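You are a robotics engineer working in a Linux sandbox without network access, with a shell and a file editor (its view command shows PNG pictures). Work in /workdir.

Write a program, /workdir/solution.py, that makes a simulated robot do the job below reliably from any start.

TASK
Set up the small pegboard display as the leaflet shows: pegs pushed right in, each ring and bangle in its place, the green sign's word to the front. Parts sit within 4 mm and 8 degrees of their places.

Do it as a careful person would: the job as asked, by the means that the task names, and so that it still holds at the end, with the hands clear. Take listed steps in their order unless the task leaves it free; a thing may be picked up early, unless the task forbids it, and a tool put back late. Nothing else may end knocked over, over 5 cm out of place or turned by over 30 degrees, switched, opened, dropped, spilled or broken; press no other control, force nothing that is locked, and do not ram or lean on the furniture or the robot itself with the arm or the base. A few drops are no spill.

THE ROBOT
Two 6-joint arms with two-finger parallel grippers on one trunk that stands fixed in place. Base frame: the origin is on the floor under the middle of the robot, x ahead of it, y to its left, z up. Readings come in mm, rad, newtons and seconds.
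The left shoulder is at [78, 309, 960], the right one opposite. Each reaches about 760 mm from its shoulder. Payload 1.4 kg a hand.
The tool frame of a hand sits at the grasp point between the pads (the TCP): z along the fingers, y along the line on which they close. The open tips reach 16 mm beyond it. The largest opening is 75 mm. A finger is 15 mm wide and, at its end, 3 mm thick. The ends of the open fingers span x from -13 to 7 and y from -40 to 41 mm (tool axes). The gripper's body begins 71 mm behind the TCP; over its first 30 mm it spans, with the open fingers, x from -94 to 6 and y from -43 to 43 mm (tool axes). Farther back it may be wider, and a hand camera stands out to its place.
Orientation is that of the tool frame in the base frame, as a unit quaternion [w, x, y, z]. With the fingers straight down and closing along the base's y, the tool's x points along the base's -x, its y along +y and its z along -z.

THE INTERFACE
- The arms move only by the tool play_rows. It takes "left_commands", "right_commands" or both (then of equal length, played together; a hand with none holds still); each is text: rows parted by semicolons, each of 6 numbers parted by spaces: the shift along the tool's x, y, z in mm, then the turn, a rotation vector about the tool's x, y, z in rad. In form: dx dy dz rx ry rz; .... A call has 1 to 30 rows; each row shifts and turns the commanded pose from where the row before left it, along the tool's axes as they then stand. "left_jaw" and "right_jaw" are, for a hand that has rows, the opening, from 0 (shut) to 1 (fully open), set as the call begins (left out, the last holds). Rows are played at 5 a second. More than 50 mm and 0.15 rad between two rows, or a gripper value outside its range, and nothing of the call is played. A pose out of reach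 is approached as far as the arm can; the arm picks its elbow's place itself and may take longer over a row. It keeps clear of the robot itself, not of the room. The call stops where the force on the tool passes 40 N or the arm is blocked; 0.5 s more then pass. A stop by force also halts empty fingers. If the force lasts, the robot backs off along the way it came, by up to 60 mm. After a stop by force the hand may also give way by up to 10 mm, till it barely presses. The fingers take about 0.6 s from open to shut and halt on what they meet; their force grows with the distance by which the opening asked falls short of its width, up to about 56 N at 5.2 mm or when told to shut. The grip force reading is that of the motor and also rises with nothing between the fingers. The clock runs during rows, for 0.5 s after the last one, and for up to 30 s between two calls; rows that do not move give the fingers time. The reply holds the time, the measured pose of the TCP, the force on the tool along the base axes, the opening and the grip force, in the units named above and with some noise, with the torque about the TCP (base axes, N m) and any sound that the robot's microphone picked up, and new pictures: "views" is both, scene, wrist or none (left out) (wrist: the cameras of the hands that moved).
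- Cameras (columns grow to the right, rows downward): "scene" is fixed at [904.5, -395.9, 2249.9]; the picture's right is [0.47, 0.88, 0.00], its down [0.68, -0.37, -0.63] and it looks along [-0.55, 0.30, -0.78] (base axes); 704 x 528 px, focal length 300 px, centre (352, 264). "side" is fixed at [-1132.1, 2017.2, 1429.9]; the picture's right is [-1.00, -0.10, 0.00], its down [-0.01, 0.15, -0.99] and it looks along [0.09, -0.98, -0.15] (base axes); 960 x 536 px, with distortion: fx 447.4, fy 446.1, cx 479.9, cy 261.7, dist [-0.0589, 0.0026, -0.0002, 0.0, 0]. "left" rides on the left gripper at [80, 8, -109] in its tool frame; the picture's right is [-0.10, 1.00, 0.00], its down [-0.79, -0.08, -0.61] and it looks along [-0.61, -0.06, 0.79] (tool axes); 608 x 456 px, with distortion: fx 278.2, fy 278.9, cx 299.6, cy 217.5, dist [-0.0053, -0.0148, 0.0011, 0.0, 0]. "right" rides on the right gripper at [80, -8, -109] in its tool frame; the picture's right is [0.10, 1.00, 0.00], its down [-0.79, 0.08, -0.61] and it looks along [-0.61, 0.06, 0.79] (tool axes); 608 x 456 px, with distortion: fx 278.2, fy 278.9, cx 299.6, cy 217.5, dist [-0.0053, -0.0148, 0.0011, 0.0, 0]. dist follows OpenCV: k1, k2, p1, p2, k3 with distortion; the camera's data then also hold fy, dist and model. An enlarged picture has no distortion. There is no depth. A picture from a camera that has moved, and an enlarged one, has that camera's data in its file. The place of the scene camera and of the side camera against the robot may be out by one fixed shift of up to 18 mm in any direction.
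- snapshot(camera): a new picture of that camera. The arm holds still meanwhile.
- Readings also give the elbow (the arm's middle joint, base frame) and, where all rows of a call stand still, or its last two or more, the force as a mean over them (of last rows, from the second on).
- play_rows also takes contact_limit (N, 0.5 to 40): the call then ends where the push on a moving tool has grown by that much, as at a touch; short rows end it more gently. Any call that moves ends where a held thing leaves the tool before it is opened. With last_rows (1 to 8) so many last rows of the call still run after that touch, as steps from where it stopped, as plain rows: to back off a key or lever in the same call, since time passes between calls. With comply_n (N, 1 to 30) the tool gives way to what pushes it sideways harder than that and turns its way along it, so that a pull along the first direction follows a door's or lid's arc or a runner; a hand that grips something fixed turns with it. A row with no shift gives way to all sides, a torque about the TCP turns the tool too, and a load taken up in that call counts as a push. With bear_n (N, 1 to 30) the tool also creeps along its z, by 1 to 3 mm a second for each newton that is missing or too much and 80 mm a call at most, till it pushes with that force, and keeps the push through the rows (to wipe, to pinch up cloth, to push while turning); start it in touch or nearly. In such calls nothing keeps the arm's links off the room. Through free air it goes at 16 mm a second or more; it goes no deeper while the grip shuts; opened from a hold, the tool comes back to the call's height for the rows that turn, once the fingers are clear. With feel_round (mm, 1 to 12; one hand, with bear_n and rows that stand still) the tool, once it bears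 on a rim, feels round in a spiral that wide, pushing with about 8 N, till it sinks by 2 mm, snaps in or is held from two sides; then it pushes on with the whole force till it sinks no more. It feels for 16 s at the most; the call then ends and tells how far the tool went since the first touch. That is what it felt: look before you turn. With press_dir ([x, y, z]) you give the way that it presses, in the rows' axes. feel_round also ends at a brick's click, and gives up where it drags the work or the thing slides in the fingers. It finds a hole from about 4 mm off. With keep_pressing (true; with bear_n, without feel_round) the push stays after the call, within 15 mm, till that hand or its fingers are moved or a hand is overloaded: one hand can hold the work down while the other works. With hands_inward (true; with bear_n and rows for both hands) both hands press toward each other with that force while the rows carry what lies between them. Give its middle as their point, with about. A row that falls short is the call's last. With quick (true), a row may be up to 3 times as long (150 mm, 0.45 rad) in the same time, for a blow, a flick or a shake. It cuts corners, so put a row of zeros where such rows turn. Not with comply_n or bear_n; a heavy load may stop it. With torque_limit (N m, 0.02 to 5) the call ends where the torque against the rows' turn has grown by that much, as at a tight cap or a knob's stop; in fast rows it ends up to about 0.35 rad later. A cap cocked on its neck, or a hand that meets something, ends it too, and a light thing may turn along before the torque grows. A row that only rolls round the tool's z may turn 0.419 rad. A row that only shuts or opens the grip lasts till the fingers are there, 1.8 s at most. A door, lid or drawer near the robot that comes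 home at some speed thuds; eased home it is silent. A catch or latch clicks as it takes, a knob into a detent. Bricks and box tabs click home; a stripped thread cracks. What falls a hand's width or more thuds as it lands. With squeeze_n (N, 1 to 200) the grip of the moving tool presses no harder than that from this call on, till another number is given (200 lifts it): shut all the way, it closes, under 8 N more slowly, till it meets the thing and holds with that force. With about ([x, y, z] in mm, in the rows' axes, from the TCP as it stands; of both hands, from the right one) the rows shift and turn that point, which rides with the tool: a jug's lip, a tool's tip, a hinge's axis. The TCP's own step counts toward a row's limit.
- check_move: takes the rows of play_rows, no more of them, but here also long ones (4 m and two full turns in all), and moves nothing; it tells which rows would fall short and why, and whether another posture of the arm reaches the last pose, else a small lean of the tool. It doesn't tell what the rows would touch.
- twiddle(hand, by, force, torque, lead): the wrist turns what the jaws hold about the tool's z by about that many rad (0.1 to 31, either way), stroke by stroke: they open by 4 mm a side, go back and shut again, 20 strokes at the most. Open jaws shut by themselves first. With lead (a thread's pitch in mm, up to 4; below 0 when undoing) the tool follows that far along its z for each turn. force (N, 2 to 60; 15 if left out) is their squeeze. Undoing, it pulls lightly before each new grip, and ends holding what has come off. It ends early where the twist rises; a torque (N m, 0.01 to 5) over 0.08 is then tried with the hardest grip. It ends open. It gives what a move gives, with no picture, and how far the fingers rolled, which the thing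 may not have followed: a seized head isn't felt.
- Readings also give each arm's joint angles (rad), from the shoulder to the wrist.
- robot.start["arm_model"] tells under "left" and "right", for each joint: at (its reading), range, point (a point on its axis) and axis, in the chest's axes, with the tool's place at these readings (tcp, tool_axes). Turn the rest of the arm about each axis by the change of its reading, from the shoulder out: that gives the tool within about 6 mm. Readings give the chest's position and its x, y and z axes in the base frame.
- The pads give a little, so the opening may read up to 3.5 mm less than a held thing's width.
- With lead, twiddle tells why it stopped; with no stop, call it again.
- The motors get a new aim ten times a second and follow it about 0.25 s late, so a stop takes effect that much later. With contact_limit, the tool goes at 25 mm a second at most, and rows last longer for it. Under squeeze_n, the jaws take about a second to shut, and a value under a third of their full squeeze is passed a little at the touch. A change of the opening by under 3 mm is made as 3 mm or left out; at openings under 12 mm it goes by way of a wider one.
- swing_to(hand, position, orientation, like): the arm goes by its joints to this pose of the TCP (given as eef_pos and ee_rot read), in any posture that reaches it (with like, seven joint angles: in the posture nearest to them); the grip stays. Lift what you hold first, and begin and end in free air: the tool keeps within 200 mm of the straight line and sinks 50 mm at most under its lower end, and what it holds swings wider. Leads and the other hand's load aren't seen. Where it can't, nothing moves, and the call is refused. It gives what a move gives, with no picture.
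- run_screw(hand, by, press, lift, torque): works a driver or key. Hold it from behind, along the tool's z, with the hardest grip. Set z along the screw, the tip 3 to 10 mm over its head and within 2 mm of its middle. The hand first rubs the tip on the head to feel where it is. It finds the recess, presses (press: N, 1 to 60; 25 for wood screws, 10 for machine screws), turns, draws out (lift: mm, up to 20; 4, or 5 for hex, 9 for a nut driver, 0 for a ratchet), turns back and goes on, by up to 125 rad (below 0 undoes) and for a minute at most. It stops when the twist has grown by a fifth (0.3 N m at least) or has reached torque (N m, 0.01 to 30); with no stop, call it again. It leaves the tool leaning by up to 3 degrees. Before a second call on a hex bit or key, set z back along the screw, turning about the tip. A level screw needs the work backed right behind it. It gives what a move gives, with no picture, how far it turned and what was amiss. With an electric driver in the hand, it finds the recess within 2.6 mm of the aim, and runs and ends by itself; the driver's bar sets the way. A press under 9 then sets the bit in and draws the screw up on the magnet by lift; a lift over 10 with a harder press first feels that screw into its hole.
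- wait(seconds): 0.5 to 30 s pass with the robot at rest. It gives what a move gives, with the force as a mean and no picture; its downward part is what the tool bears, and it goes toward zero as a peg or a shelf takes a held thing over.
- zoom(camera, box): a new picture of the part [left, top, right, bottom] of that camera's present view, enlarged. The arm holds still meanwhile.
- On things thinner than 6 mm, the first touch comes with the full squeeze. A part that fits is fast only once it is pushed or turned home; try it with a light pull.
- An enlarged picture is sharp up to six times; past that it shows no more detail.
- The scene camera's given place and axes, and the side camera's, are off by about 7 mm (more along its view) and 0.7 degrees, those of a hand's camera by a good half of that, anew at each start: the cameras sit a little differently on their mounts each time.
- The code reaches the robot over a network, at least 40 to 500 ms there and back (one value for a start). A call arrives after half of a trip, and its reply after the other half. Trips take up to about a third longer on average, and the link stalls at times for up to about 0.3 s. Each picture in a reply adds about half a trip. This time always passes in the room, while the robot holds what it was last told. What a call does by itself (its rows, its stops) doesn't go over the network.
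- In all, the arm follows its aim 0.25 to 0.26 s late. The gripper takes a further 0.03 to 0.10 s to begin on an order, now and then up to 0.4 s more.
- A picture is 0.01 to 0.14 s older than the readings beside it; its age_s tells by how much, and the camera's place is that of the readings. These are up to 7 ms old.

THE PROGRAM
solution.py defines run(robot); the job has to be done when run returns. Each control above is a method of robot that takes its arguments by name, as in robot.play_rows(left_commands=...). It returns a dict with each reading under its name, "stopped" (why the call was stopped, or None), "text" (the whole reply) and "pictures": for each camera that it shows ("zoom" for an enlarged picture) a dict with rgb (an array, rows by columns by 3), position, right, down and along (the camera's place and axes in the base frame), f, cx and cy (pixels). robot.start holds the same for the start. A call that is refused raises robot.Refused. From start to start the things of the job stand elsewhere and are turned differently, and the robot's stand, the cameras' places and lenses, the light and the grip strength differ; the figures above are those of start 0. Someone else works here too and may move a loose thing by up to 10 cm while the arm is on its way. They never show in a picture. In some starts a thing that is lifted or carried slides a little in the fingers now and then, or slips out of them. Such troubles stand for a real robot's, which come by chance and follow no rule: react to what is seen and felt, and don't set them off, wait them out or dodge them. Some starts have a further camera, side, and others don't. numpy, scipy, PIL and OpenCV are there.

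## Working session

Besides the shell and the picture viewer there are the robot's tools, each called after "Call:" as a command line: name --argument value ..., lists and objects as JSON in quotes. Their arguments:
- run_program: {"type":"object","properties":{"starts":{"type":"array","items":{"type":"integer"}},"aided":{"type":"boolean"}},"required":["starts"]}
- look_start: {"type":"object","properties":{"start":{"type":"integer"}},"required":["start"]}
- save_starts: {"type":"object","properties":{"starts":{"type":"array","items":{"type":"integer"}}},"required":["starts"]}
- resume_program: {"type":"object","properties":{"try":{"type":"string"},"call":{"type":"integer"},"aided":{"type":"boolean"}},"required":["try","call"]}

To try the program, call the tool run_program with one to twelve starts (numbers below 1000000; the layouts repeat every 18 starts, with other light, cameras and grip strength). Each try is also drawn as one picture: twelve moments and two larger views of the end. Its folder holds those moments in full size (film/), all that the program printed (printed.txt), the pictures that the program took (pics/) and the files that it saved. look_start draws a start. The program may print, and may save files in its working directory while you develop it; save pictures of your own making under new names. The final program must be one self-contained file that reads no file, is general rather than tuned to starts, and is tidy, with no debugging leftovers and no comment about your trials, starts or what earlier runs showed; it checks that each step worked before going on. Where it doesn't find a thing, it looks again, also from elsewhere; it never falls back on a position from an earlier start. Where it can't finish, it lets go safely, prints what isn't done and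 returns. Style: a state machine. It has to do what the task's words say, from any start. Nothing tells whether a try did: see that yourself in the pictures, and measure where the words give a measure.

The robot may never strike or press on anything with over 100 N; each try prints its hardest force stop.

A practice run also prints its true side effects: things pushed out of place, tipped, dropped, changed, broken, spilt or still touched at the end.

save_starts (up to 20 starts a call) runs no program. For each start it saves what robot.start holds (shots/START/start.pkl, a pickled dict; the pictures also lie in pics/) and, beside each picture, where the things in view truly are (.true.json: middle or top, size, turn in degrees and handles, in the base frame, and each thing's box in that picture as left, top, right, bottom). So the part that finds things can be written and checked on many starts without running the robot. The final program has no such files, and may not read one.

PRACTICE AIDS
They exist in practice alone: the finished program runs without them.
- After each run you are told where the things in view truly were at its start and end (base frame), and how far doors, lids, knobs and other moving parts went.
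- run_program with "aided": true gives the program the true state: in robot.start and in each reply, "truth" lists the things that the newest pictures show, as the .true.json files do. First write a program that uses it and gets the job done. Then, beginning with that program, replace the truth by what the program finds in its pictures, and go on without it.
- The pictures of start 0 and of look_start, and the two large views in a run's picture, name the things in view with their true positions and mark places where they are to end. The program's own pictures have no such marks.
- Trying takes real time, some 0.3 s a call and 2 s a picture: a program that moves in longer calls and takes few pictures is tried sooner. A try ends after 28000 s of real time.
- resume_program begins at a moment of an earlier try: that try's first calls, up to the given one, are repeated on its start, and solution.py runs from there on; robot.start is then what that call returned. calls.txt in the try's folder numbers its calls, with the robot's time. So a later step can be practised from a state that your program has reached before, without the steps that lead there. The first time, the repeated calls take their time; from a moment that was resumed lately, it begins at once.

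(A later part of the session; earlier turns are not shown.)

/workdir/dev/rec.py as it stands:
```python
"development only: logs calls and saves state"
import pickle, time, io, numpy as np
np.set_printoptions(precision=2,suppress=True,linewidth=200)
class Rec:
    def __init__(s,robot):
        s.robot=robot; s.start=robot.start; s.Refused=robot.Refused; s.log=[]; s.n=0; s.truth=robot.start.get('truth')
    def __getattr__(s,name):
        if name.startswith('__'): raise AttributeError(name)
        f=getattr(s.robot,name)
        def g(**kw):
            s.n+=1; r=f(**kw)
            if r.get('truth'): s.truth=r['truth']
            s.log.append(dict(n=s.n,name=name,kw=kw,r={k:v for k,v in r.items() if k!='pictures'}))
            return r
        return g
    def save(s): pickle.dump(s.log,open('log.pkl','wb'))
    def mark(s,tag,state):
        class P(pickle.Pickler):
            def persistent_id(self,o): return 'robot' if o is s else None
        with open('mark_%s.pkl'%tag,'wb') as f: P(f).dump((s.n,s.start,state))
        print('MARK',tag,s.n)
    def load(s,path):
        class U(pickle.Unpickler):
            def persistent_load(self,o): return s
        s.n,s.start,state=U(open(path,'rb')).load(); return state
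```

```bash
cd /workdir; sed -n 1,360p dev/job.py
```

```text
from act import *
from collections import Counter
from contextlib import suppress
from enum import Enum, auto
from itertools import product
#BEGIN


# ---------------------------------------------------------------- the job

SURVEY = {
    "right": [[-0.34, -0.23, 2.52, 0.54, 0.75, 1.67], [0.59, 0.58, 1.29, 0.74, 1.14, 1.46],
              [1.01, 0.34, 1.33, 1.12, 1.49, 0.37], [0.29, 0.54, 1.17, 1.2, 1.81, -0.19],
              [0.88, 0.69, 0.84, 1.11, 1.96, -1.36], [0.56, 0.32, 1.38, 1.26, 2.06, -1.69],
              [1.35, -0.16, 2.02, 1.26, 2.31, -1.6], [1.34, -0.8, 2.34, 0.92, 2.13, -1.59],
              [1.1, 0.21, 2.22, 0.79, 2.3, -1.15], [1.24, 0.33, 2.3, -0.3, 2.42, -1.72],
              [0.72, 0.09, 2.54, -0.3, 2.03, -1.58], [0.4, -0.3, 2.2, 0.6, 1.57, 0.0]],
    "left": [[0.39, -0.24, 2.05, 0.85, 2.32, -1.57], [0.22, 0.09, 1.68, 1.29, 2.26, -1.71],
             [-0.62, 0.72, 0.9, 0.99, 1.86, -1.77], [-0.85, 0.55, 1.0, 1.27, 1.69, 0.12],
             [-0.16, 0.28, 1.16, 1.33, 1.53, 0.3], [-1.4, 0.34, 1.31, 1.33, 1.03, 1.41],
             [-0.87, 0.57, 1.12, 0.8, 1.27, 1.72], [-1.3, 0.21, 1.67, 1.27, 0.93, 1.53],
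             [-1.12, 0.48, 2.11, -0.05, 0.72, 1.59], [-1.4, 0.1, 2.35, -0.2, 1.0, 1.3],
             [-1.32, -0.5, 2.25, 1.13, 0.77, 1.6], [-0.7, -0.5, 2.0, 0.9, 1.57, 0.0]]}
# Until the bench has been seen, the arms keep out of where low things, the board and the leaflet may stand.
UNSEEN = [Box(shift(665, 0, 750), (535, 1000, 50)), Box(shift(515, 325, 845), (315, 175, 145)),
          Box(shift(885, 0, 840), (315, 1000, 140))]
PATIENCE = 8
# For things that are lowered into place: the heights (mm) at which they are centred, and the push (N) that seats them.
DESCENTS = {"shelf": ((6, 1.5, -1), 0), "ring": ((20, 13, 6.5, 1.5), 3.5), "cone": ((7, 2.5, -0.5), 1), "bangle": ((3, 0), 0)}
# By how many millimetres and degrees a thing may be off at the first go.
LIMITS = {"peg": (2.0, 6.5), "ring": (2.8, 4.0), "cone": (2.8, 4.5), "bangle": (2.6, 6.5)}


def parked(arm):
    return np.array([0.6 * arm.sign, -0.6, 1.9, 1.2, np.pi / 2, 0])


class Goal:
    """Where a thing is to go: its final pose on another thing, or a pose at which it rests on the bench."""

    def __init__(self, thing, host, local):
        self.thing, self.host, self.local, self.final = thing, host, local, host is not None
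        self.placed, self.done, self.picks, self.misses, self.allowance = False, False, 0, 0, np.zeros(3)

    @property
    def place(self):
        return self.local if self.host is None else self.host.pose @ self.local

    def station(self, board):
        return destination(self.thing, self.place, board) if self.final else lying(self.thing, self.place)

    def aim(self, tool):
        """The shift off its place with which the thing is let go, in the axes of what it goes on.

        The pegs droop, which brings the shelf forward, and a bangle tends toward the side of the camera."""
        if not self.final:
            return np.zeros(3)
        R = self.host.pose[:3, :3]
        if self.thing.family == "bangle":
            return R @ ((self.allowance - 1.6 * R.T @ tool[:3, 0]) * [0, 1, 0])
        return R @ [1.0 * (self.thing.kind == "shelf"), 0, 0]

    def misfit(self):
        """Distance (mm) and angle (degrees) of the thing from its place."""
        off = inv(self.place) @ self.thing.pose
        if isinstance(self.thing.shape, Turned):
            angle = np.degrees(np.arccos(min(abs(off[2, 2]) if self.thing.shape.bore else off[2, 2], 1)))
        else:
            angle = min(np.degrees(np.linalg.norm(log((off @ like)[:3, :3]))) for like in self.thing.likes())
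        return np.linalg.norm(off[:3, 3]), angle

    def sits(self, leniency):
        """Whether the thing is in its place; with a leniency of 1 the limits are nearly those of the task."""
        limits = np.array(LIMITS.get(self.thing.family, (2.8, 6.5)))
        return bool(np.all(self.misfit() < limits + min(leniency, 1) * ((3.8, 7.8) - limits)))


def leaflet(bench):
    """The steps of the leaflet in their order."""
    board, cones, rings = bench.board, bench.all("cone"), bench.all("ring")
    return ([Goal(board, bench.foot, SEAT)]
            + [Goal(peg, board, peg_place(hole)) for peg, hole in zip(bench.all("peg"), PEG_HOLES)]
            + [Goal(bench.shelf, board, SHELF_PLACE)]
            + [goal for ring, cone, recess in zip(rings, cones, RECESSES)
               for goal in (Goal(ring, cone, RING_PLACE), Goal(cone, bench.shelf, recess))]
            + [Goal(bangle, board, bangle_place(bangle.kind)) for bangle in bench.all("bangle")]
            + [Goal(bench.sign, board, SIGN_PLACE)])


class State(Enum):
    SURVEY = auto()
    PREPARE = auto()
    SLIDE = auto()
    CHOOSE = auto()
    PICK = auto()
    CARRY = auto()
    HAND_OVER = auto()
    PLACE = auto()
    PRESS = auto()
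    CHECK = auto()
    RECOVER = auto()
    SEARCH = auto()
    INSPECT = auto()
    FINISH = auto()


class Job:
    """The state machine. Each state is the method of its name and returns the next state."""

    def __init__(self, robot):
        self.arms = left, right = [Arm(robot, "left"), Arm(robot, "right")]
        left.other, right.other = right, left
        self.bench, self.steps = None, []
        self.step = self.goal = self.like = self.meeting = self.viewer = self.trouble = self.missing = None
        self.corners, self.course, self.aside, self.prepared, self.inspected, self.slides = None, [], None, False, False, 0
        self.exits, self.troubles, self.visits = {left: [], right: []}, Counter(), Counter()

    def run(self, state=State.SURVEY):
        while state is not None:
            state = self.enter(state)

    def enter(self, state):
        self.visits[self.step] += 1
        if self.visits[self.step] > 15 * PATIENCE:
            state = State.FINISH
        try:
            return getattr(self, state.name.lower())()
        except Trouble as trouble:
            print("%s: %s" % (state.name.lower(), trouble))
            self.trouble = trouble
            return None if state is State.FINISH else State.RECOVER

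    # ------------------------------------------------------------ helpers of the states

    def withdraw(self, arm):
        """Backs out of a tight place by the way that was noted on coming in."""
        exits, self.exits[arm] = self.exits[arm], []
        for T, then in zip(exits, exits[1:] + exits[-1:]):
            move(arm, T)
            if len(arm.load) and np.linalg.norm((then - T)[:2, 3]) > 10:
                arm.settle(T, (0, 0, 10), 1.5, 10.0, tries=5)

    def park(self, arm):
        self.withdraw(arm)
        if np.abs(arm.q - parked(arm)).max() > 0.15:
            arm.go(parked(arm), self.bench.solids())

    def travel(self, arm, goal):
        """Takes an arm, with what it holds, by a free way to a pose or posture."""
        held = next((t for t in self.bench.things if t.holder is arm), None)
        self.withdraw(arm)
        if not any(t.holder is arm.other for t in self.bench.things):
            self.park(arm.other)
        upright = held.local[:3, 2] if held and (held.kind == "board" or len(self.bench.riders(held)) > 1) else None
        arm.go(goal, self.bench.solids(), 20.0 if held is self.bench.board else 35.0, upright=upright)

    def stand_by(self, arm):
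        """Takes the board that an arm holds out of the way."""
        q = upright_postures(arm, self.bench.board.held_by(), [340 * arm.sign])
        if len(q):
            self.travel(arm, q[np.argmax(np.minimum(100 * arm.room(q), arm.clearance(q, self.bench.solids())))])

    def planned_board(self):
        """The pose that the board has or will have in the foot."""
        if self.bench.board.carrier is self.bench.foot:
            return self.bench.board.pose
        return (standing(self.corners[-1]) if self.corners else self.bench.foot.pose) @ SEAT

    def step_of(self, thing):
        return next(step for step in self.steps if step.thing is thing)

    def transfer(self, ease=0.0):
        """The planner for the thing in turn; if that is only being moved aside, it plans ahead for its real turn."""
        bench, thing, B = self.bench, self.step.thing, self.planned_board()
        if self.aside is None:
            return Transfer(bench, self.arms, thing, self.step.station(B), ease=ease)
        F = B @ inv(SEAT)
        feet = [F] if bench.board.carrier is bench.foot else [F, drifted(F)]
        T = dict(display(bench, F)).get(thing, self.step.place)
        return Transfer(bench, self.arms, thing, destination(thing, T, B), later(bench, feet, thing), ease)

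    def approach(self, arm, thing, grip, station, like):
        """Brings the open hand round a thing, looking at it on the way; tells whether it had stayed in its place."""
        self.withdraw(arm)
        arm.escape(self.bench.solids())
        arm.grip(grip.opening, rows=2)
        seen = thing is self.missing
        for hover in (1, 0):
            before, stops = thing.pose, station().backed(station().poses[like] @ grip.pose)
            if hover:
                self.travel(arm, stops[hover])
                viewer = self.watcher(arm, thing, before, -0.2) if thing is self.bench.board else arm
            else:
                move(arm, stops[hover])
            self.exits[arm] = list(stops[1:])
            shows = (track if hover else sight)(self.bench, thing, [picture(viewer, around(thing, 40 if hover else 15))])
            seen = seen or shows
            if shows is False or not (hover or seen):
                raise Lost(thing)
            if np.linalg.norm(thing.pose[:3, 3] - before[:3, 3]) > 7:
                return False
        tool = station().poses[like] @ grip.pose
        self.exits[arm] = list(station().backed(tool))
        back = unit(self.exits[arm][0][:3, 3] - tool[:3, 3])
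        if thing.kind == "foot":
            close_in(arm, moved(tool, 8 * back), 2 * back)
            move(arm, tool, 4.0, learn=0)
        else:
            close_in(arm, tool, 3 * back)
        return True

    def inspect_hand(self, thing):
        """Measures how a thing sits in the hand. The board is too near the hand's camera for that."""
        view = picture(thing.holder, around(thing, 10))
        if not holds(thing.holder, thing.grip):
            raise Lost(thing)
        if thing is not self.bench.board:
            track(self.bench, thing, [view])
        bear(self.bench, thing)

    def view_from(self, point, direction, distance, screens):
        """Brings the camera of an empty hand to see a point from about a direction; returns that arm."""
        free = [arm for arm in self.arms if not any(t.holder is arm for t in self.bench.things)]
        free.sort(key=lambda arm: np.linalg.norm(arm.base[:3, 3] - point - distance * unit(direction)))
        for hiding, arm in product((screens, []), free):
            q = vantage(arm, point, direction, distance, self.bench.solids(), hiding)
            if q is not None:
                self.travel(arm, q)
                return arm
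        raise Trouble("no camera gets the view that is needed")

    def watcher(self, arm, thing, T, slant=0.4):
        """Brings the other hand's camera to face the board or the sign at T, which an arm's own camera sees only edge-on."""
        other, tall = arm.other, thing is self.bench.board
        front = T[:3, 0] * np.sign(T[:3, 0] @ (other.base - T)[:3, 3])
        direction = front + slant * other.sign * np.cross(front, UP) + (0.5 if tall else 0.1) * UP
        q = vantage(other, apply(T, (0, 0, -60 if tall else -30)), direction, 290.0, self.bench.solids(), [])
        if q is None:
            raise Trouble("the other hand cannot see the %s" % thing.kind)
        self.withdraw(other)
        other.go(q, self.bench.solids())
        return other

    def observe(self, viewer, goal, again=False):
        """Measures a thing near its place and the thing that it goes on, both in one picture; tells whether it shows."""
        thing, host, bench = goal.thing, goal.host, self.bench
        points = np.vstack([around(thing, 8), apply(goal.place, CORNERS * (thing.shape.half + 8))])
        if host is bench.board:
            span = [9, 135, 90] if thing is bench.sign else [9, 55, 55]
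            points = np.vstack([points, apply(host.pose, CORNERS * span + goal.local[:3, 3] * [0, 1, 1])])
        if host is bench.shelf:
            points = np.vstack([points, around(host, 4)])
        view = picture(viewer, points)
        if thing.holder and not holds(thing.holder, thing.grip):
            raise Lost(thing)
        for bearer in (bench.board, bench.shelf):
            if host in bench.riders(bearer)[1:]:
                sight(bench, bearer, [view])
        if host is not None and track(bench, host, [view], 2.5 if again and host.kind == "cone" else 6.0) is False:
            raise Lost(host)
        shows = track(bench, thing, [view])
        if thing.holder and shows is False:
            raise Lost(thing)
        return shows

    # ------------------------------------------------------------ the states

    def survey(self):
        left, right = self.arms
        rounds, views = self.troubles[None], []
        if not rounds:
            left.follow([left.q - [0, 0.3, 0, 0, 0, 0]])
        left.go(parked(left), UNSEEN)
        for arm in (right, left):
            for q in SURVEY[arm.name]:
                # Each further round looks from somewhat other places.
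                others = q + np.random.default_rng(rounds).normal(0, 0.12 * (rounds > 0), (40, 6))
                good = (arm.clearance(others, UNSEEN) > 15) & (arm.room(others) > 0.1) & (arm.apart(others) > 50)
                arm.go(others[good.argmax()] if good.any() else q, UNSEEN)
                views.append(picture(arm))
            arm.go(parked(arm), UNSEEN)
        calibrate(views)
        balance(views)
        things = [Thing(kind, T) for kind, T in inventory(views)]
        missing = Counter({kind: COUNTS.get(kind, 1) for kind in KINDS}) - Counter(t.kind for t in things)
        if missing:
            raise Trouble("not seen: " + ", ".join(missing))
        self.bench = Bench(things, views)
        self.steps = leaflet(self.bench)
        for arm in self.arms:
            arm.postures = easy_postures(arm)
        return State.PREPARE

    def prepare(self):
        """Gets the foot to where the arms reach all of the display, and fetches what the display would shut in."""
        bench, here = self.bench, spot_of(self.bench.foot.pose)
        self.step, self.aside = self.steps[0], None
        for lead in self.arms[::side_of(bench.foot.pose) if self.slides else 1]:
            if self.corners is None:
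                self.corners = foot_plan(bench, lead, 0.6 + 0.2 * self.slides)
        if self.corners is None:
            raise Trouble("there is no place for the foot at which the arms reach all of the display")
        while self.corners and np.all(np.abs(spot_gap(here, self.corners[0])) < np.array([5, 7, 2]) * (1 + self.slides / 10)):
            self.corners.pop(0)
        self.course = [here]
        for corner in self.corners:
            self.course += list(sweep(self.course[-1], corner)[1:])
        blocked = in_the_way(bench, rim_gaps([self.course[2:]]), 8)[1] if len(self.course) > 2 else {}
        F, keep_out = standing(self.course[-1]), [Box(S, FOOT.half + 10) for S in standing(self.course[::-2])]
        for step in sorted(self.steps[1:], key=lambda s: not blocked.get(s.thing, False)):
            if blocked.get(step.thing) or (step.picks < 2 and taking(bench, self.arms, F, step.thing) > SHUT_IN):
                if Transfer(bench, self.arms, step.thing, None, ease=0.5).can_take():
                    self.step, self.aside = step, keep_out
                    return State.PICK
        self.prepared = not self.corners
        return State.CHOOSE if self.prepared else State.SLIDE

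    def slide(self):
        bench, foot = self.bench, self.bench.foot
        self.slides += 1
        arm, grip, n = stroke(bench, self.arms, self.course)
        corners, self.corners = self.corners, None
        if arm is None or self.slides > 3 * PATIENCE:
            raise Trouble("no hand can slide the foot")
        if self.approach(arm, foot, grip, lambda: Station(foot.pose, [0 * UP]), 0):
            arm.grip(0)
            if holds(arm, grip):
                drag(arm, foot, grip, self.course[:n])
            unload(arm)
            arm.grip(grip.opening)
            self.exits[arm] = [moved(arm.pose, d) for d in ABOVE]
            self.withdraw(arm)
            if not track(bench, foot, [picture(arm)]):
                raise Lost(foot)
            if np.all(np.abs(spot_gap(spot_of(foot.pose), self.course[n - 1])) < (15, 15, 8)):
                passed = [any(np.allclose(spot_gap(c, spot), 0) for spot in self.course[:n]) for c in corners[:-1]]
                self.corners = corners[sum(passed):]
        return State.PREPARE

    def choose(self):
        if not self.prepared:
            return State.PREPARE
        self.step, self.aside = next((s for s in self.steps if not s.done), None), None
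        if self.step is not None and self.step.placed:
            return State.CHECK
        # Once the bangles hang, the parts under them are out of reach.
        if not self.inspected and (self.step is None or self.step.thing is self.bench.all("bangle")[0]):
            return State.INSPECT
        if self.step is None:
            return State.FINISH
        thing, host = self.step.thing, self.step.host
        if thing.kind == "ring" and self.stands_badly(host):
            self.step, self.aside = self.step_of(host), []
        elif thing.kind == "shelf" and self.bench.riders(thing)[1:]:
            self.step, self.aside = self.step_of(self.bench.riders(thing)[1]), []
        elif thing.kind == "board" and self.bench.riders(thing)[1:]:
            return State.FINISH
        return State.CARRY if self.step.thing.holder else State.PICK

    def stands_badly(self, cone):
```

```bash
cd /workdir; sed -n 360,700p dev/job.py
```

```text
    def stands_badly(self, cone):
        """Whether a cone had better be moved before it gets its ring."""
        bench, step = self.bench, self.step_of(cone)
        if cone.carrier is not None or cone.toppled:
            return True
        if step.picks > 2:
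            return False
        plan = Transfer(bench, self.arms, cone, step.station(bench.board.pose))
        cost = plan.going_on([cone.pose])[0]
        return cost > 5 and plan.by_rest().pick()[0] < cost

    def pick(self):
        bench, thing, plan = self.bench, self.step.thing, self.transfer(min(self.troubles[self.step] / 2, 1))
        self.step.picks += 1
        cost, arm, grip, like = plan.pick() if self.aside is None else (np.inf, None, None, None)
        if arm is None:
            cost, arm, grip, like = plan.by_rest(self.aside).pick()
        if arm is None:
            raise Lost(thing, "no hand can take the %s")
        if not self.approach(arm, thing, grip, lambda: source(bench, thing)[0], like):
            return State.PICK
        station = source(bench, thing)[0]
        arm.grip(0, grip.squeeze)
        if not holds(arm, grip):
            arm.grip(grip.opening)
            raise Lost(thing)
        attach(bench, thing, station.poses[like], arm, grip)
        self.step.placed = self.step.done = False
        self.exits[arm] = [moved(arm.pose, d) for d in station.way]
        self.withdraw(arm)
        return State.CARRY

    def carry(self):
        """Measures how the thing sits in the hand and decides how it gets on from there."""
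        thing, plan = self.step.thing, self.transfer(min(0.7 + self.troubles[self.step] / 4, 1.2))
        arm = thing.holder
        self.inspect_hand(thing)
        state = self.aside is None and self.prepared and self.way_on(plan)
        if not state and thing is self.bench.board:
            self.prepared, self.corners, self.troubles[self.step] = False, None, self.troubles[self.step] + 1
            self.stand_by(arm)
            return State.PREPARE if self.troubles[self.step] < PATIENCE else State.FINISH
        state = state or self.way_on(plan.by_rest(self.aside))
        if not state:
            raise Trouble("the %s cannot be set down" % thing.kind)
        return state

    def way_on(self, plan):
        """The state that takes the held thing on to the goal of a transfer, if there is one."""
        thing = plan.thing
        costs = plan.placing(thing.holder, [thing.held_by()])[0]
        if np.isfinite(costs.min()):
            like = int(costs.argmin())
            self.goal, self.like = (self.step, like) if plan.final else (Goal(thing, None, plan.goal.poses[like]), 0)
            return State.PLACE
        cost, *self.meeting = plan.handing(thing.holder, thing.held_by())
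        return State.HAND_OVER if np.isfinite(cost) else None

    def hand_over(self):
        bench, thing, (posture, grip, like) = self.bench, self.step.thing, self.meeting
        giver, taker = thing.holder, thing.holder.other
        self.travel(giver, posture)
        self.inspect_hand(thing)
        tool = thing.pose @ like @ grip.pose
        taker.grip(grip.opening, rows=2)
        self.travel(taker, tool @ shift(z=-55))
        self.exits[taker] = [tool @ shift(z=-55)]
        if thing is not bench.board and not track(bench, thing, [picture(taker, around(thing, 10))]):
            raise Lost(thing)
        tool = thing.pose @ like @ grip.pose
        close_in(taker, tool, -3 * tool[:3, 2], 1.0)
        taker.grip(0)
        if not holds(taker, grip):
            taker.grip(grip.opening)
            raise Trouble("the other hand misses the %s" % thing.kind)
        opening, self.exits[taker] = thing.grip.opening, []
        attach(bench, thing, thing.pose @ like, taker, grip)
        unload(giver)
        taker.rest()
        giver.grip(opening)
        self.exits[giver] = [giver.pose @ shift(z=-55)]
        self.park(giver)
        return State.CARRY

    def place(self):
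        bench, goal, thing = self.bench, self.goal, self.goal.thing
        arm = thing.holder

        def station():
            return goal.station(self.planned_board())

        def stops():
            return [moved(station().poses[self.like] @ inv(thing.local), d) for d in station().way]

        self.travel(arm, stops()[1])
        viewer = self.watcher(arm, thing, goal.place) if goal.final and thing.kind in ("board", "sign") else arm
        planned = thing.local
        self.observe(viewer, goal)
        if differ(planned, thing.local, 10, 10):
            raise Trouble("the %s has shifted in the hand" % thing.kind)
        self.exits[arm], first = stops()[1:], goal.place
        move(arm, stops()[0])
        for _ in range(3):
            self.observe(viewer, goal, True)
            if differ(first, goal.place, 9, 180):
                raise Trouble("the place of the %s has moved" % thing.kind)
            if np.linalg.norm(thing.pose[:3, 3] - (stops()[0] @ thing.local)[:3, 3]) < 4.0:
                break
            arm.settle(stops()[0], thing.local[:3, 3], 1.5, 30.0)
        self.exits[arm] = stops()
        place = moved(station().poses[self.like], goal.aim(arm.pose))
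        if goal.final and thing is bench.board:
            seat_board(arm, thing, place)
            self.sink_board(arm, viewer, goal)
        elif goal.final and thing is bench.sign:
            seat_sign(arm, thing, place)
            self.centre_sign(arm, viewer, goal)
        elif goal.final and thing.kind == "peg":
            seat_peg(bench, arm, thing, lambda: station().poses[self.like])
        else:
            lower(arm, thing, place, *DESCENTS[thing.family] if goal.final else ())
        unload(arm)
        arm.rest()
        if thing.kind in LEANS and not goal.final:
            thing.put(shift(*apply(thing.pose, thing.shape.z[0] * UP)[:2], TABLE - thing.shape.z[0]))
        else:
            thing.put(goal.place if goal.final and thing.kind != "peg" else thing.pose, goal.host)
        goal.placed, self.inspected, self.viewer = True, False, viewer
        self.exits[arm] = list(station().backed(arm.pose))
        arm.grip(thing.grip.opening)
        if goal.final and thing.kind == "peg":
            return State.PRESS
        self.withdraw(arm)
        if goal.final:
            return State.CHECK
        self.viewer = None
        if self.observe(arm, goal) is False:
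            raise Lost(thing)
        return State.CHOOSE

    def press(self):
        """Pushes a peg right in, with the hand that has just had it if there is one."""
        bench, step, arm = self.bench, self.step, self.viewer
        if arm is None or not self.exits[arm]:
            cost, arm, grip, like = self.transfer().pick()
            if arm is None:
                raise Trouble("no hand gets at the peg")
            station = source(bench, step.thing)[0]
            hovers = list(station.backed(station.poses[like] @ grip.pose))
            self.travel(arm, hovers[1])
            self.exits[arm] = hovers
            self.observe(arm, step)
        press_peg(bench, arm, step.thing, step.place, min(1.5 * step.misses, 4))
        step.thing.put(step.place, step.host)
        self.withdraw(arm)
        self.viewer, self.inspected = arm, False
        return State.CHECK

    def sink_board(self, arm, viewer, goal):
        """Sees to it that the board is so deep in the slot that it can be let go."""
        board = goal.thing
        for last in (False, False, True):
            self.observe(viewer, goal)
            height = (board.pose - goal.place)[2, 3]
            if last or not 4 < height < 24:
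                break
            rock_down(arm, board, height)
        if differ(board.pose, goal.place, 13, 4):
            raise Trouble("the board has not gone into the slot")

    def centre_sign(self, arm, viewer, goal):
        """Slides the sign along the board's edge to the middle and presses it down."""
        sign = goal.thing
        for _ in range(3):
            self.observe(viewer, goal)
            off = (inv(goal.place) @ sign.pose)[:3, 3]
            if off[2] > 7:
                raise Trouble("the sign does not straddle the board")
            if abs(off[1]) < 1.0:
                break
            axes = goal.place[:3, :3].T
            arm.settle(moved(goal.place @ inv(sign.local), UP), sign.local[:3, 3], 0.7, 40.0, axes * [[0.3], [1], [0.3]], 6)
        arm.forces = {"press": (sign.local[:3, 3], -3 * UP)}
        arm.rest()

    def check(self):
        """Measures whether a thing that has been let go sits in its place. A cone shows that only from the front."""
        step, thing, viewer, self.viewer = self.step, self.step.thing, self.viewer, None
        if viewer is None or thing.kind == "cone" or not self.observe(viewer, step):
            direction = self.planned_board()[:3, :3] @ (-1, 0.5 * (-1) ** self.troubles[step], 0.6)
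            point = apply(step.place, -36 * UP * (thing.kind == "peg"))
            viewer = self.view_from(point, direction, 220.0, self.bench.screens(thing, step.host))
            if not self.observe(viewer, step):
                raise Lost(thing)
        step.done = step.sits(step.misses / 4) or step.misses >= 6
        return State.CHOOSE if step.done else self.redo(step)

    def redo(self, step):
        print("the %s is off by %.1f mm and %.0f degrees" % (step.thing.kind, *step.misfit()))
        self.step, step.done, step.misses = step, False, step.misses + 1
        step.placed = step.thing.kind == "peg" and step.misfit()[0] < 13
        step.allowance = np.clip(step.allowance - 0.6 * (inv(step.host.pose) @ step.thing.pose - step.local)[:3, 3], -3, 3)
        return State.PRESS if step.placed else State.CHOOSE

    def inspect(self):
        """Measures all mounted parts with both cameras at once; those that seem amiss are checked again."""
        bench, board, seen = self.bench, self.bench.board, {}
        self.step = None
        for arm in self.arms:
            self.park(arm)
        for arm in self.arms:
            direction = board.pose[:3, :3] @ (-1, 0.55 * arm.sign, 0.4)
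            q = vantage(arm, apply(board.pose, (-30, 0, 15)), direction, 290.0, bench.solids(), TRUNK)
            if q is not None:
                arm.go(q, bench.solids())
                if not track(bench, board, [picture(arm, around(board, 10))]):
                    raise Lost(board)
                seen[arm] = board.pose
        for step in [s for s in self.steps[1:] if s.done and seen]:
            for thing in [step.host] * (step.thing.kind == "ring") + [step.thing]:
                if step.thing.kind != "cone":
                    views = [picture(arm, around(thing, 14)).corrected(board.pose @ inv(B)) for arm, B in seen.items()]
                    shows = track(bench, thing, views)
            if shows is False or not step.sits(0.6):
                step.done, step.misses = False, max(step.misses, 3)
        self.inspected = True
        return State.CHOOSE

    def recover(self):
        """Backs out, and goes on from where things now are."""
        self.troubles[self.step] += 1
        if self.troubles[self.step] > PATIENCE:
            return State.FINISH
        if self.bench is None:
            return State.SURVEY
        for thing in [t for t in self.bench.things if t.holder]:
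            arm = thing.holder
            arm.forces.pop("press", None)
            arm.rest(2)
            if not holds(arm, thing.grip):
                self.let_go(thing)
                step, self.trouble = self.step_of(thing), Lost(thing)
                if step.misfit()[0] < 20:
                    thing.put(step.place, step.host)
                    step.placed = True
        for arm in self.arms:
            self.withdraw(arm)
        self.viewer = None
        if isinstance(self.trouble, Lost) and not self.trouble.thing.holder:
            self.missing = self.trouble.thing
            return State.SEARCH
        return self.resume()

    def resume(self):
        return State.CARRY if self.step and self.step.thing.holder else State.CHOOSE

    def search(self):
        """Looks for a missing thing: at its place if it was mounted, round about, and then all over the bench."""
        bench = self.bench
        thing = bench.board if self.missing is bench.board.carrier else self.missing
        if thing.carrier is not None and self.still_mounted(thing):
            return self.resume()
        here = np.r_[thing.pose[:2, 3], TABLE + KINDS[thing.kind][2][0][1]]
        rise, distance = (0.4, 330.0) if thing is bench.board else (1.0, 260.0)
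        near = tuple(here[[0, 0, 1, 1]] + np.array([-1, 1, -1, 1]) * (130 + thing.shape.half.max()))
        close = [(here, direction) for direction in ((-0.3, 0, rise), (-0.6, -0.7, rise), (-0.6, 0.7, rise))]
        wide = [(np.array([x, y, TABLE]), (-0.3, -y / 600, 1)) for y in (-330, -110, 110, 330) for x in (300, 600)]
        views = []
        for area, lookouts in ((near, close), (BENCH, wide)):
            for point, direction in lookouts:
                with suppress(Trouble):
                    views.append(picture(self.view_from(point, direction, distance, bench.screens(thing))))
            if views and relocate(bench, thing, views, area):
                break
        else:
            raise Lost(thing)
        for step in self.steps:
            if step.thing is thing and thing.carrier is None:
                step.placed = step.done = False
        if thing is bench.foot and bench.board.carrier is not thing:
            self.prepared, self.corners = False, None
        self.missing = next((t for t in bench.riders(thing)[1:] if thing.carrier is None and not track(bench, t, views)), None)
        if self.missing is None:
            self.missing = thing
            return self.resume()
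        return State.SEARCH

    def still_mounted(self, thing):
        """Looks from the front whether a thing is at its place after all."""
        bench = self.bench
        bearers = [t for t in (bench.board, bench.shelf, *bench.all("cone")) if thing in bench.riders(t)[1:]]
        for side in (0.1, -0.6, 0.6):
            with suppress(Trouble):
                direction = self.planned_board()[:3, :3] @ (-1, side, 0.5)
                arm = self.view_from(thing.pose[:3, 3], direction, 290.0, bench.screens(thing, *bearers))
                shows = [track(bench, t, [picture(arm, around(t, 25))]) for t in bearers + [thing]]
                if shows[-1]:
                    return True
        return False

    def finish(self):
        """Sets down whatever is still held, takes the hands away and tells what is left undone."""
        for thing in [t for t in (self.bench.things if self.bench else []) if t.holder]:
            self.let_go(thing)
        for arm in self.arms if self.bench else []:
            with suppress(Trouble):
                self.park(arm)
        for step in self.steps:
            if not (step.done and step.sits(1)):
                print("not done: the %s is not in its place" % step.thing.kind)

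    def let_go(self, thing):
        """Opens the hand that has had a thing; unless it is empty, that is done at a free place on the bench."""
        arm = thing.holder
        if arm.gap > 3:
            with suppress(Trouble):
                self.put_down(thing)
        thing.put(thing.pose)
        unload(arm)
        arm.grip(thing.grip.opening)

    def put_down(self, thing):
        bench, arm = self.bench, thing.holder
        places = [bench.racked] if thing is bench.board else free_spots(thing, bench.solids(), bench.foot.pose)
        rests = Station([T @ thing.likes() for T in places], [42 * UP])
        costs = rate(arm, [thing.held_by()], rests, bench.solids(), 1.2)[0]
        if np.isfinite(costs.min(initial=np.inf)):
            self.travel(arm, moved(rests.poses[costs.argmin()] @ inv(thing.local), 42 * UP))
            lower(arm, thing, rests.poses[costs.argmin()])
            self.exits[arm] = list(rests.backed(arm.pose))


def run(robot):
    Job(robot).run()
```

```bash
cd /workdir; cat tmp/c5.py; cat tmp/full.sh; cat dev/dbg.py; cat tmp/lg.py
```

```text
from lg import *
np.set_printoptions(precision=1,suppress=True,linewidth=200)
R=[]
for p in sorted(glob.glob('/workdir/runs/0[56]*/sights/*_cone.pkl')):
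    d=sighting(p)
    v=d['view']; shape,col,T,_,play,reach,boxes,frame=d['args']
    if d['held'] or T[2,3]<800 or len(play)<6: continue
    out=[]
    for tilt,n in ((2,4),(0.8,6)):
        def variants(best): return [T@shift(z=-22)@turn('z',a)@turn('x',9)@turn('z',-a)@shift(z=24) for a in np.arange(n)*360/n]
        f=careful_fit(RINGED if col is None else CONE,col,T,[v],(2,2,0.7,tilt,tilt,0.1),reach,boxes,frame,variants)
        out.append((f.merit,np.linalg.norm(f.pose[:3,3]-T[:3,3]),angle_between(f.pose[:3,2],T[:3,2])))
    R.append(np.ravel(out))
    if max(out[0][2],out[1][2])>3: print(p.split('/')[3],p.split('/')[-1],'%.2f d %.1f a %.1f'%out[0],'| %.2f d %.1f a %.1f'%out[1])
print(len(R),np.percentile(R,[5,50,95],axis=0).round(2))
#!/bin/bash
# usage: full.sh 'stop expression'
cat > /workdir/solution.py <<EOT
import sys; sys.path.insert(0,'/workdir/dev')
from dbg import *
def run(robot):
    begin(robot,lambda j,s: $1)
EOT
"development only: logs, marks and resumes"
import os; os.environ["OMP_NUM_THREADS"]=os.environ["OPENBLAS_NUM_THREADS"]="1"
import sys,os,time,pickle,traceback,json,glob; sys.path.insert(0,'/workdir/tmp')
import core,see,find,plan,act,job
from job import *
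from rec import Rec
cv2.setNumThreads(1)
G=type('G',(),dict(E=None,robot=None,job=None,t0=time.time(),pic=0,stop=None,fits=[]))
SAVE_SIGHTS=True
NAME={'foot':'display foot','board':'small pegboard','shelf':'ring shelf','peg':'display peg','cone':'ring cone','ring':'wide band ring','bangle':'resin bangle','sign':'header sign'}
def _lost(s,thing,text='the %s is not where it was'): Trouble.__init__(s,text%getattr(thing,'kind','?')); s.thing=thing
Lost.__init__=_lost
def P(*a):
    with open('log.txt','a') as f: print('[%d]'%G.robot.n,*a,file=f)
def truth_of(thing,T=None):
    T=thing.pose if T is None else T
    c=[t for t in (G.robot.truth or []) if t['name']==NAME[thing.family] and 'centre' in t]
    if not c or G.E is None: return None
    p=apply(G.E,T[:3,3]); t=min(c,key=lambda t:np.linalg.norm(p-t['centre']))
    return t,p-t['centre']
def align(bench):
    src=[];dst=[]; G.E=np.eye(4)
    f=truth_of(bench.foot)
    if f is None: G.E=None; return
    G.E=pose(p=-f[1])
    for it in range(3):
        src=[];dst=[]
        for th in bench.things:
            r=truth_of(th)
            if r is not None and np.linalg.norm(r[1])<(16,6,3)[it] and th.kind!='board': src.append(th.pose[:3,3]); dst.append(r[0]['centre'])
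        if len(src)<3: return
        src=np.array(src);dst=np.array(dst); a=src-src.mean(0); b=dst-dst.mean(0)
        R=turn('z',np.degrees(np.arctan2((a[:,0]*b[:,1]-a[:,1]*b[:,0]).sum(),(a[:,:2]*b[:,:2]).sum())))
        G.E=pose(p=dst.mean(0)*[1,1,0])@R@pose(p=-src.mean(0)*[1,1,0])
    P('aligned',len(src),np.abs(apply(G.E,src)-dst).max(0))
_fit=see.careful_fit
def fit_(*a,**k):
    f=_fit(*a,**k); G.fits=G.fits[-8:]+[(f,a[:8])]; return f
act.careful_fit=fit_
_sight=act.sight
def sight_(bench,thing,views,*a,**k):
    T0=thing.pose; G.fits=[]; ok=_sight(bench,thing,views,*a,**k); f,args=min(G.fits,key=lambda x:np.abs(x[0].pose-thing.pose).sum()); r=truth_of(thing,f.pose); v=views[-1]
    fr=thing.holder.pose if thing.holder else np.eye(4)
    d=fr[:3,:3].T@(f.pose[:3,3]-T0[:3,3]); w=np.degrees(fr[:3,:3].T@log(f.pose[:3,:3]@T0[:3,:3].T))
    P('  sight',thing.kind,'held' if thing.holder else '','' if ok else 'FAILED','sup %.2f/%.2f n %d'%(f.support,f.edges,f.seen),'d',d.round(1),w.round(1),'' if r is None else 'err %s'%r[1].round(1))
    if not hasattr(v,'im'): v.im=v.rgb[...,::-1].copy(); v.no=G.robot.n
    p,px,n,b=outline(args[0],f.pose,v,args[6] if len(args)>6 else ())
    for u in px: cv2.circle(v.im,(int(u[0]*8),int(u[1]*8)),8,(0,0,255) if thing.holder else (0,255,0),-1,cv2.LINE_AA,3)
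    cv2.imwrite('s%04d.jpg'%v.no,v.im)
    if SAVE_SIGHTS:
        import copy,types
        w=copy.copy(v); w.arm=types.SimpleNamespace(grey=v.arm.grey,name=v.arm.name); w.blurs={}; del w.im
        w.rgb=cv2.imencode('.png',v.rgb,[cv2.IMWRITE_PNG_COMPRESSION,1])[1]; w.open=cv2.imencode('.png',v.open)[1]
        os.makedirs('sights',exist_ok=True)
        pickle.dump(dict(view=w,kind=thing.kind,args=args[:3]+(None,)+args[4:],pose=f.pose,held=bool(thing.holder),truth=r and r[0],E=G.E),open('sights/%d_%s.pkl'%(v.no,thing.kind),'wb'))
    return ok
act.sight=job.sight=sight_
_sunk=act.sunk
def sunk_(peg,view,place):
    r=_sunk(peg,view,place); P('  sunk %.1f'%r,apply(inv(place),apply(peg.pose,(0,0,38.8)))-[0,0,21.5],'tilt',np.degrees(inv(place)[:2,:3]@peg.pose[:3,2]).round(1)); return r
act.sunk=sunk_
_settle=Arm.settle
def settle_(s,*a,**k):
    n=G.robot.n; r=_settle(s,*a,**k); P('  settle %.2f in %d'%(r,G.robot.n-n)); return r
Arm.settle=settle_
_take=Arm.take
def take_(s,r):
    x=[l for l in r['text'].split('\n') if l.strip() and not l.startswith(('clock','left_','right_','chest','head','truth')) and 'joints allow' not in l]
    if r['stopped'] or x: P('  !',s.name,r['stopped'],' '.join(x)[:300])
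    return _take(s,r)
Arm.take=take_
_grip=Arm.grip
def grip_(s,gap,*a,**k):
    _grip(s,gap,*a,**k)
    if gap==0: P('  grip',s.name,s.gap)
Arm.grip=grip_
def ALL(t): return GRIPS[t.family]+RIGHTING.get(t.family,[])
def statics(j): return (j.bench.clutter+[a.postures for a in j.arms]) if j.bench else []
def mark(j,state):
    if j.bench is None: return
    st=statics(j)
    if not os.path.exists('static.pkl'): pickle.dump((st,G.robot.start),open('static.pkl','wb'))
    class Pk(pickle.Pickler):
        def persistent_id(s,o):
            if o is G.robot: return 'robot'
            for k,x in enumerate(st):
                if o is x: return k
    for a in j.arms: a.reply=None
    os.makedirs('marks',exist_ok=True)
    f='marks/%d.pkl'%G.robot.n
    if not os.path.exists(f): Pk(open(f,'wb')).dump((j,state,G.E))
def unmark(folder,call,robot=None):
    st,start=pickle.load(open(folder+'/static.pkl','rb'))
    class U(pickle.Unpickler):
        def persistent_load(s,o): return robot if o=='robot' else st[o]
    j,state,E=U(open('%s/marks/%d.pkl'%(folder,call),'rb')).load()
    same=lambda t,g:next((h for h in ALL(t) if g is not None and np.allclose(h.pose,g.pose) and h.places==g.places),g)
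    for t in j.bench.things: t.shape=KINDS[t.kind][0]; t.grip=same(t,t.grip)
    if j.meeting and j.step and j.meeting[1]: j.meeting[1]=same(j.step.thing,j.meeting[1])
    j.visits=getattr(j,'visits',Counter())
    return j,state,E,start
_enter=Job.enter
def enter_(j,state):
    mark(j,state); t=time.process_time()
    if G.stop and G.stop(j,state): return None
    P(state.name,j.step.thing.kind if j.step else '','%.0fs'%(time.time()-G.t0))
    n=_enter(j,state)
    if n is State.RECOVER: P('  TROUBLE',j.trouble,[f.name for f in traceback.extract_tb(j.trouble.__traceback__)][1:]); j.trouble.__traceback__=None
    if state is State.SURVEY and j.bench: align(j.bench); P('foot',spot_of(j.bench.foot.pose))
    th=j.step.thing if j.step else None
    if state is State.INSPECT: P('  inspect',' '.join('%s %.1f/%.0f'%(s.thing.kind,*s.misfit()) for s in j.steps if s.placed))
    if state is State.PICK and th.holder: P('  by',th.holder.name,ALL(th).index(th.grip))
    if state is State.CHECK: P('  misfit %.1f mm %.1f deg'%j.step.misfit(),(inv(j.step.host.pose)@th.pose-j.step.local)[:3,3])
    if state is State.SLIDE: P('  foot',spot_of(j.bench.foot.pose),'goal',j.course[-1])
    return n
Job.enter=enter_
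def begin(robot,stop=None):
    G.robot=Rec(robot); G.stop=stop; G.job=Job(G.robot)
    try: G.job.run()
    finally: G.robot.save()
def resume(robot,folder,call,stop=None,before=None):
    G.robot=Rec(robot); G.stop=stop
    G.job,state,G.E,G.robot.start=unmark('/workdir/runs/'+folder,call,G.robot); G.robot.n=call
    if before: state=before(G.job) or state
    try: G.job.run(state)
    finally: G.robot.save()
"offline access to a run: job state at a mark and arm poses at calls"
import sys; sys.path.insert(0,'/workdir/dev')
from dbg import *
import os
def at(run,call):
    f='/workdir/runs/'+run
    m=max(int(x[:-4]) for x in os.listdir(f+'/marks') if int(x[:-4])<=call)
    j,state,E,start=unmark(f,m); return j,state,E,m
def replay(run,c0,c1):
    j,state,E,m=at(run,c0)
    for e in pickle.load(open('/workdir/runs/%s/log.pkl'%run,'rb')):
        if m<e['n']<=c1:
            if 'left_eef_pos' in e['r']:
                for a in j.arms: a.update(e['r'])
            if e['n']>=c0: yield e,j

def sighting(path):
    d=pickle.load(open(path,'rb')); v=d['view']; v.rgb=cv2.imdecode(v.rgb,1); v.open=v.free(); return d
def views_of(run):
    f='/workdir/runs/'+run; log=pickle.load(open(f+'/log.pkl','rb')); pics=sorted(glob.glob(f+'/pics/*.json'),key=lambda p:int(os.path.basename(p).split('_')[0]))
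    shots=[e for e in log if e['name'] in('zoom','snapshot')]; out={}
    for e,p in zip(shots,pics[-len(shots):]):
        for e2,j in replay(run,e['n']-1,e['n']): pass
        d=json.load(open(p)); d['rgb']=cv2.imread(p[:-4]+'png')[...,::-1]
        out[e['n']]=View(next(a for a in j.arms if a.name==e['kw']['camera']),d),j
    return out
```

```bash
cd /workdir/tmp; export OMP_NUM_THREADS=1 OPENBLAS_NUM_THREADS=1; sed -i "s/v=d\['view'\]; shape/v=d['view']\n    if len(d['args'])<8: continue\n    shape/" c5.py; time python c5.py 2>&1 | tail -40
```

```text
052_start11 679_cone.pkl 0.97 d 3.6 a 7.6 | 0.84 d 3.0 a 8.5
057_start11 799_cone.pkl 0.90 d 2.2 a 11.8 | 0.53 d 0.4 a 0.2
058_start38 692_cone.pkl 0.92 d 0.7 a 2.0 | 0.95 d 2.7 a 9.1
058_start43 773_cone.pkl 1.00 d 2.6 a 9.8 | 1.00 d 2.5 a 9.1
058_start43 861_cone.pkl 0.88 d 2.1 a 9.6 | 0.62 d 2.1 a 0.8
060_start44 1149_cone.pkl 0.79 d 3.6 a 9.4 | 0.83 d 3.9 a 9.0
060_start45 703_cone.pkl 0.95 d 0.5 a 3.0 | 0.80 d 0.8 a 1.6
060_start45 824_cone.pkl 0.77 d 3.1 a 7.6 | 0.80 d 2.9 a 8.1
060_start50 972_cone.pkl 0.82 d 4.0 a 6.2 | 0.62 d 4.0 a 8.3
060_start51 739_cone.pkl 0.80 d 1.4 a 3.3 | 0.77 d 1.7 a 0.9
061_start56 921_cone.pkl 0.90 d 0.9 a 3.3 | 0.89 d 1.4 a 1.7
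064_start71 1100_cone.pkl 0.88 d 1.3 a 4.7 | 0.84 d 0.1 a 0.7
064_start71 845_cone.pkl 0.95 d 0.8 a 3.1 | 0.90 d 1.3 a 0.3
064_start78 852_cone.pkl 0.91 d 2.0 a 4.3 | 0.86 d 2.7 a 0.8
064_start78 969_cone.pkl 0.88 d 2.4 a 3.4 | 0.88 d 3.0 a 2.4
068_start115 1366_cone.pkl 0.38 d 0.5 a 2.6 | 1.00 d 4.6 a 9.0
068_start116 1096_cone.pkl 0.80 d 1.8 a 3.5 | 0.72 d 2.8 a 0.3
068_start116 880_cone.pkl 0.93 d 1.4 a 4.7 | 0.75 d 1.3 a 0.5
068_start116 921_cone.pkl 0.83 d 0.8 a 6.4 | 0.82 d 0.7 a 8.3
068_start116 965_cone.pkl 0.88 d 1.4 a 5.4 | 0.84 d 0.3 a 8.0
138 [[0.7 0.2 0.1 0.6 0.1 0.1]
 [0.9 0.9 1.3 0.9 0.9 0.7]
 [0.9 2.5 6.2 0.9 2.8 8.1]]
real	0m48.216s
user	0m46.386s
sys	0m0.376s
```

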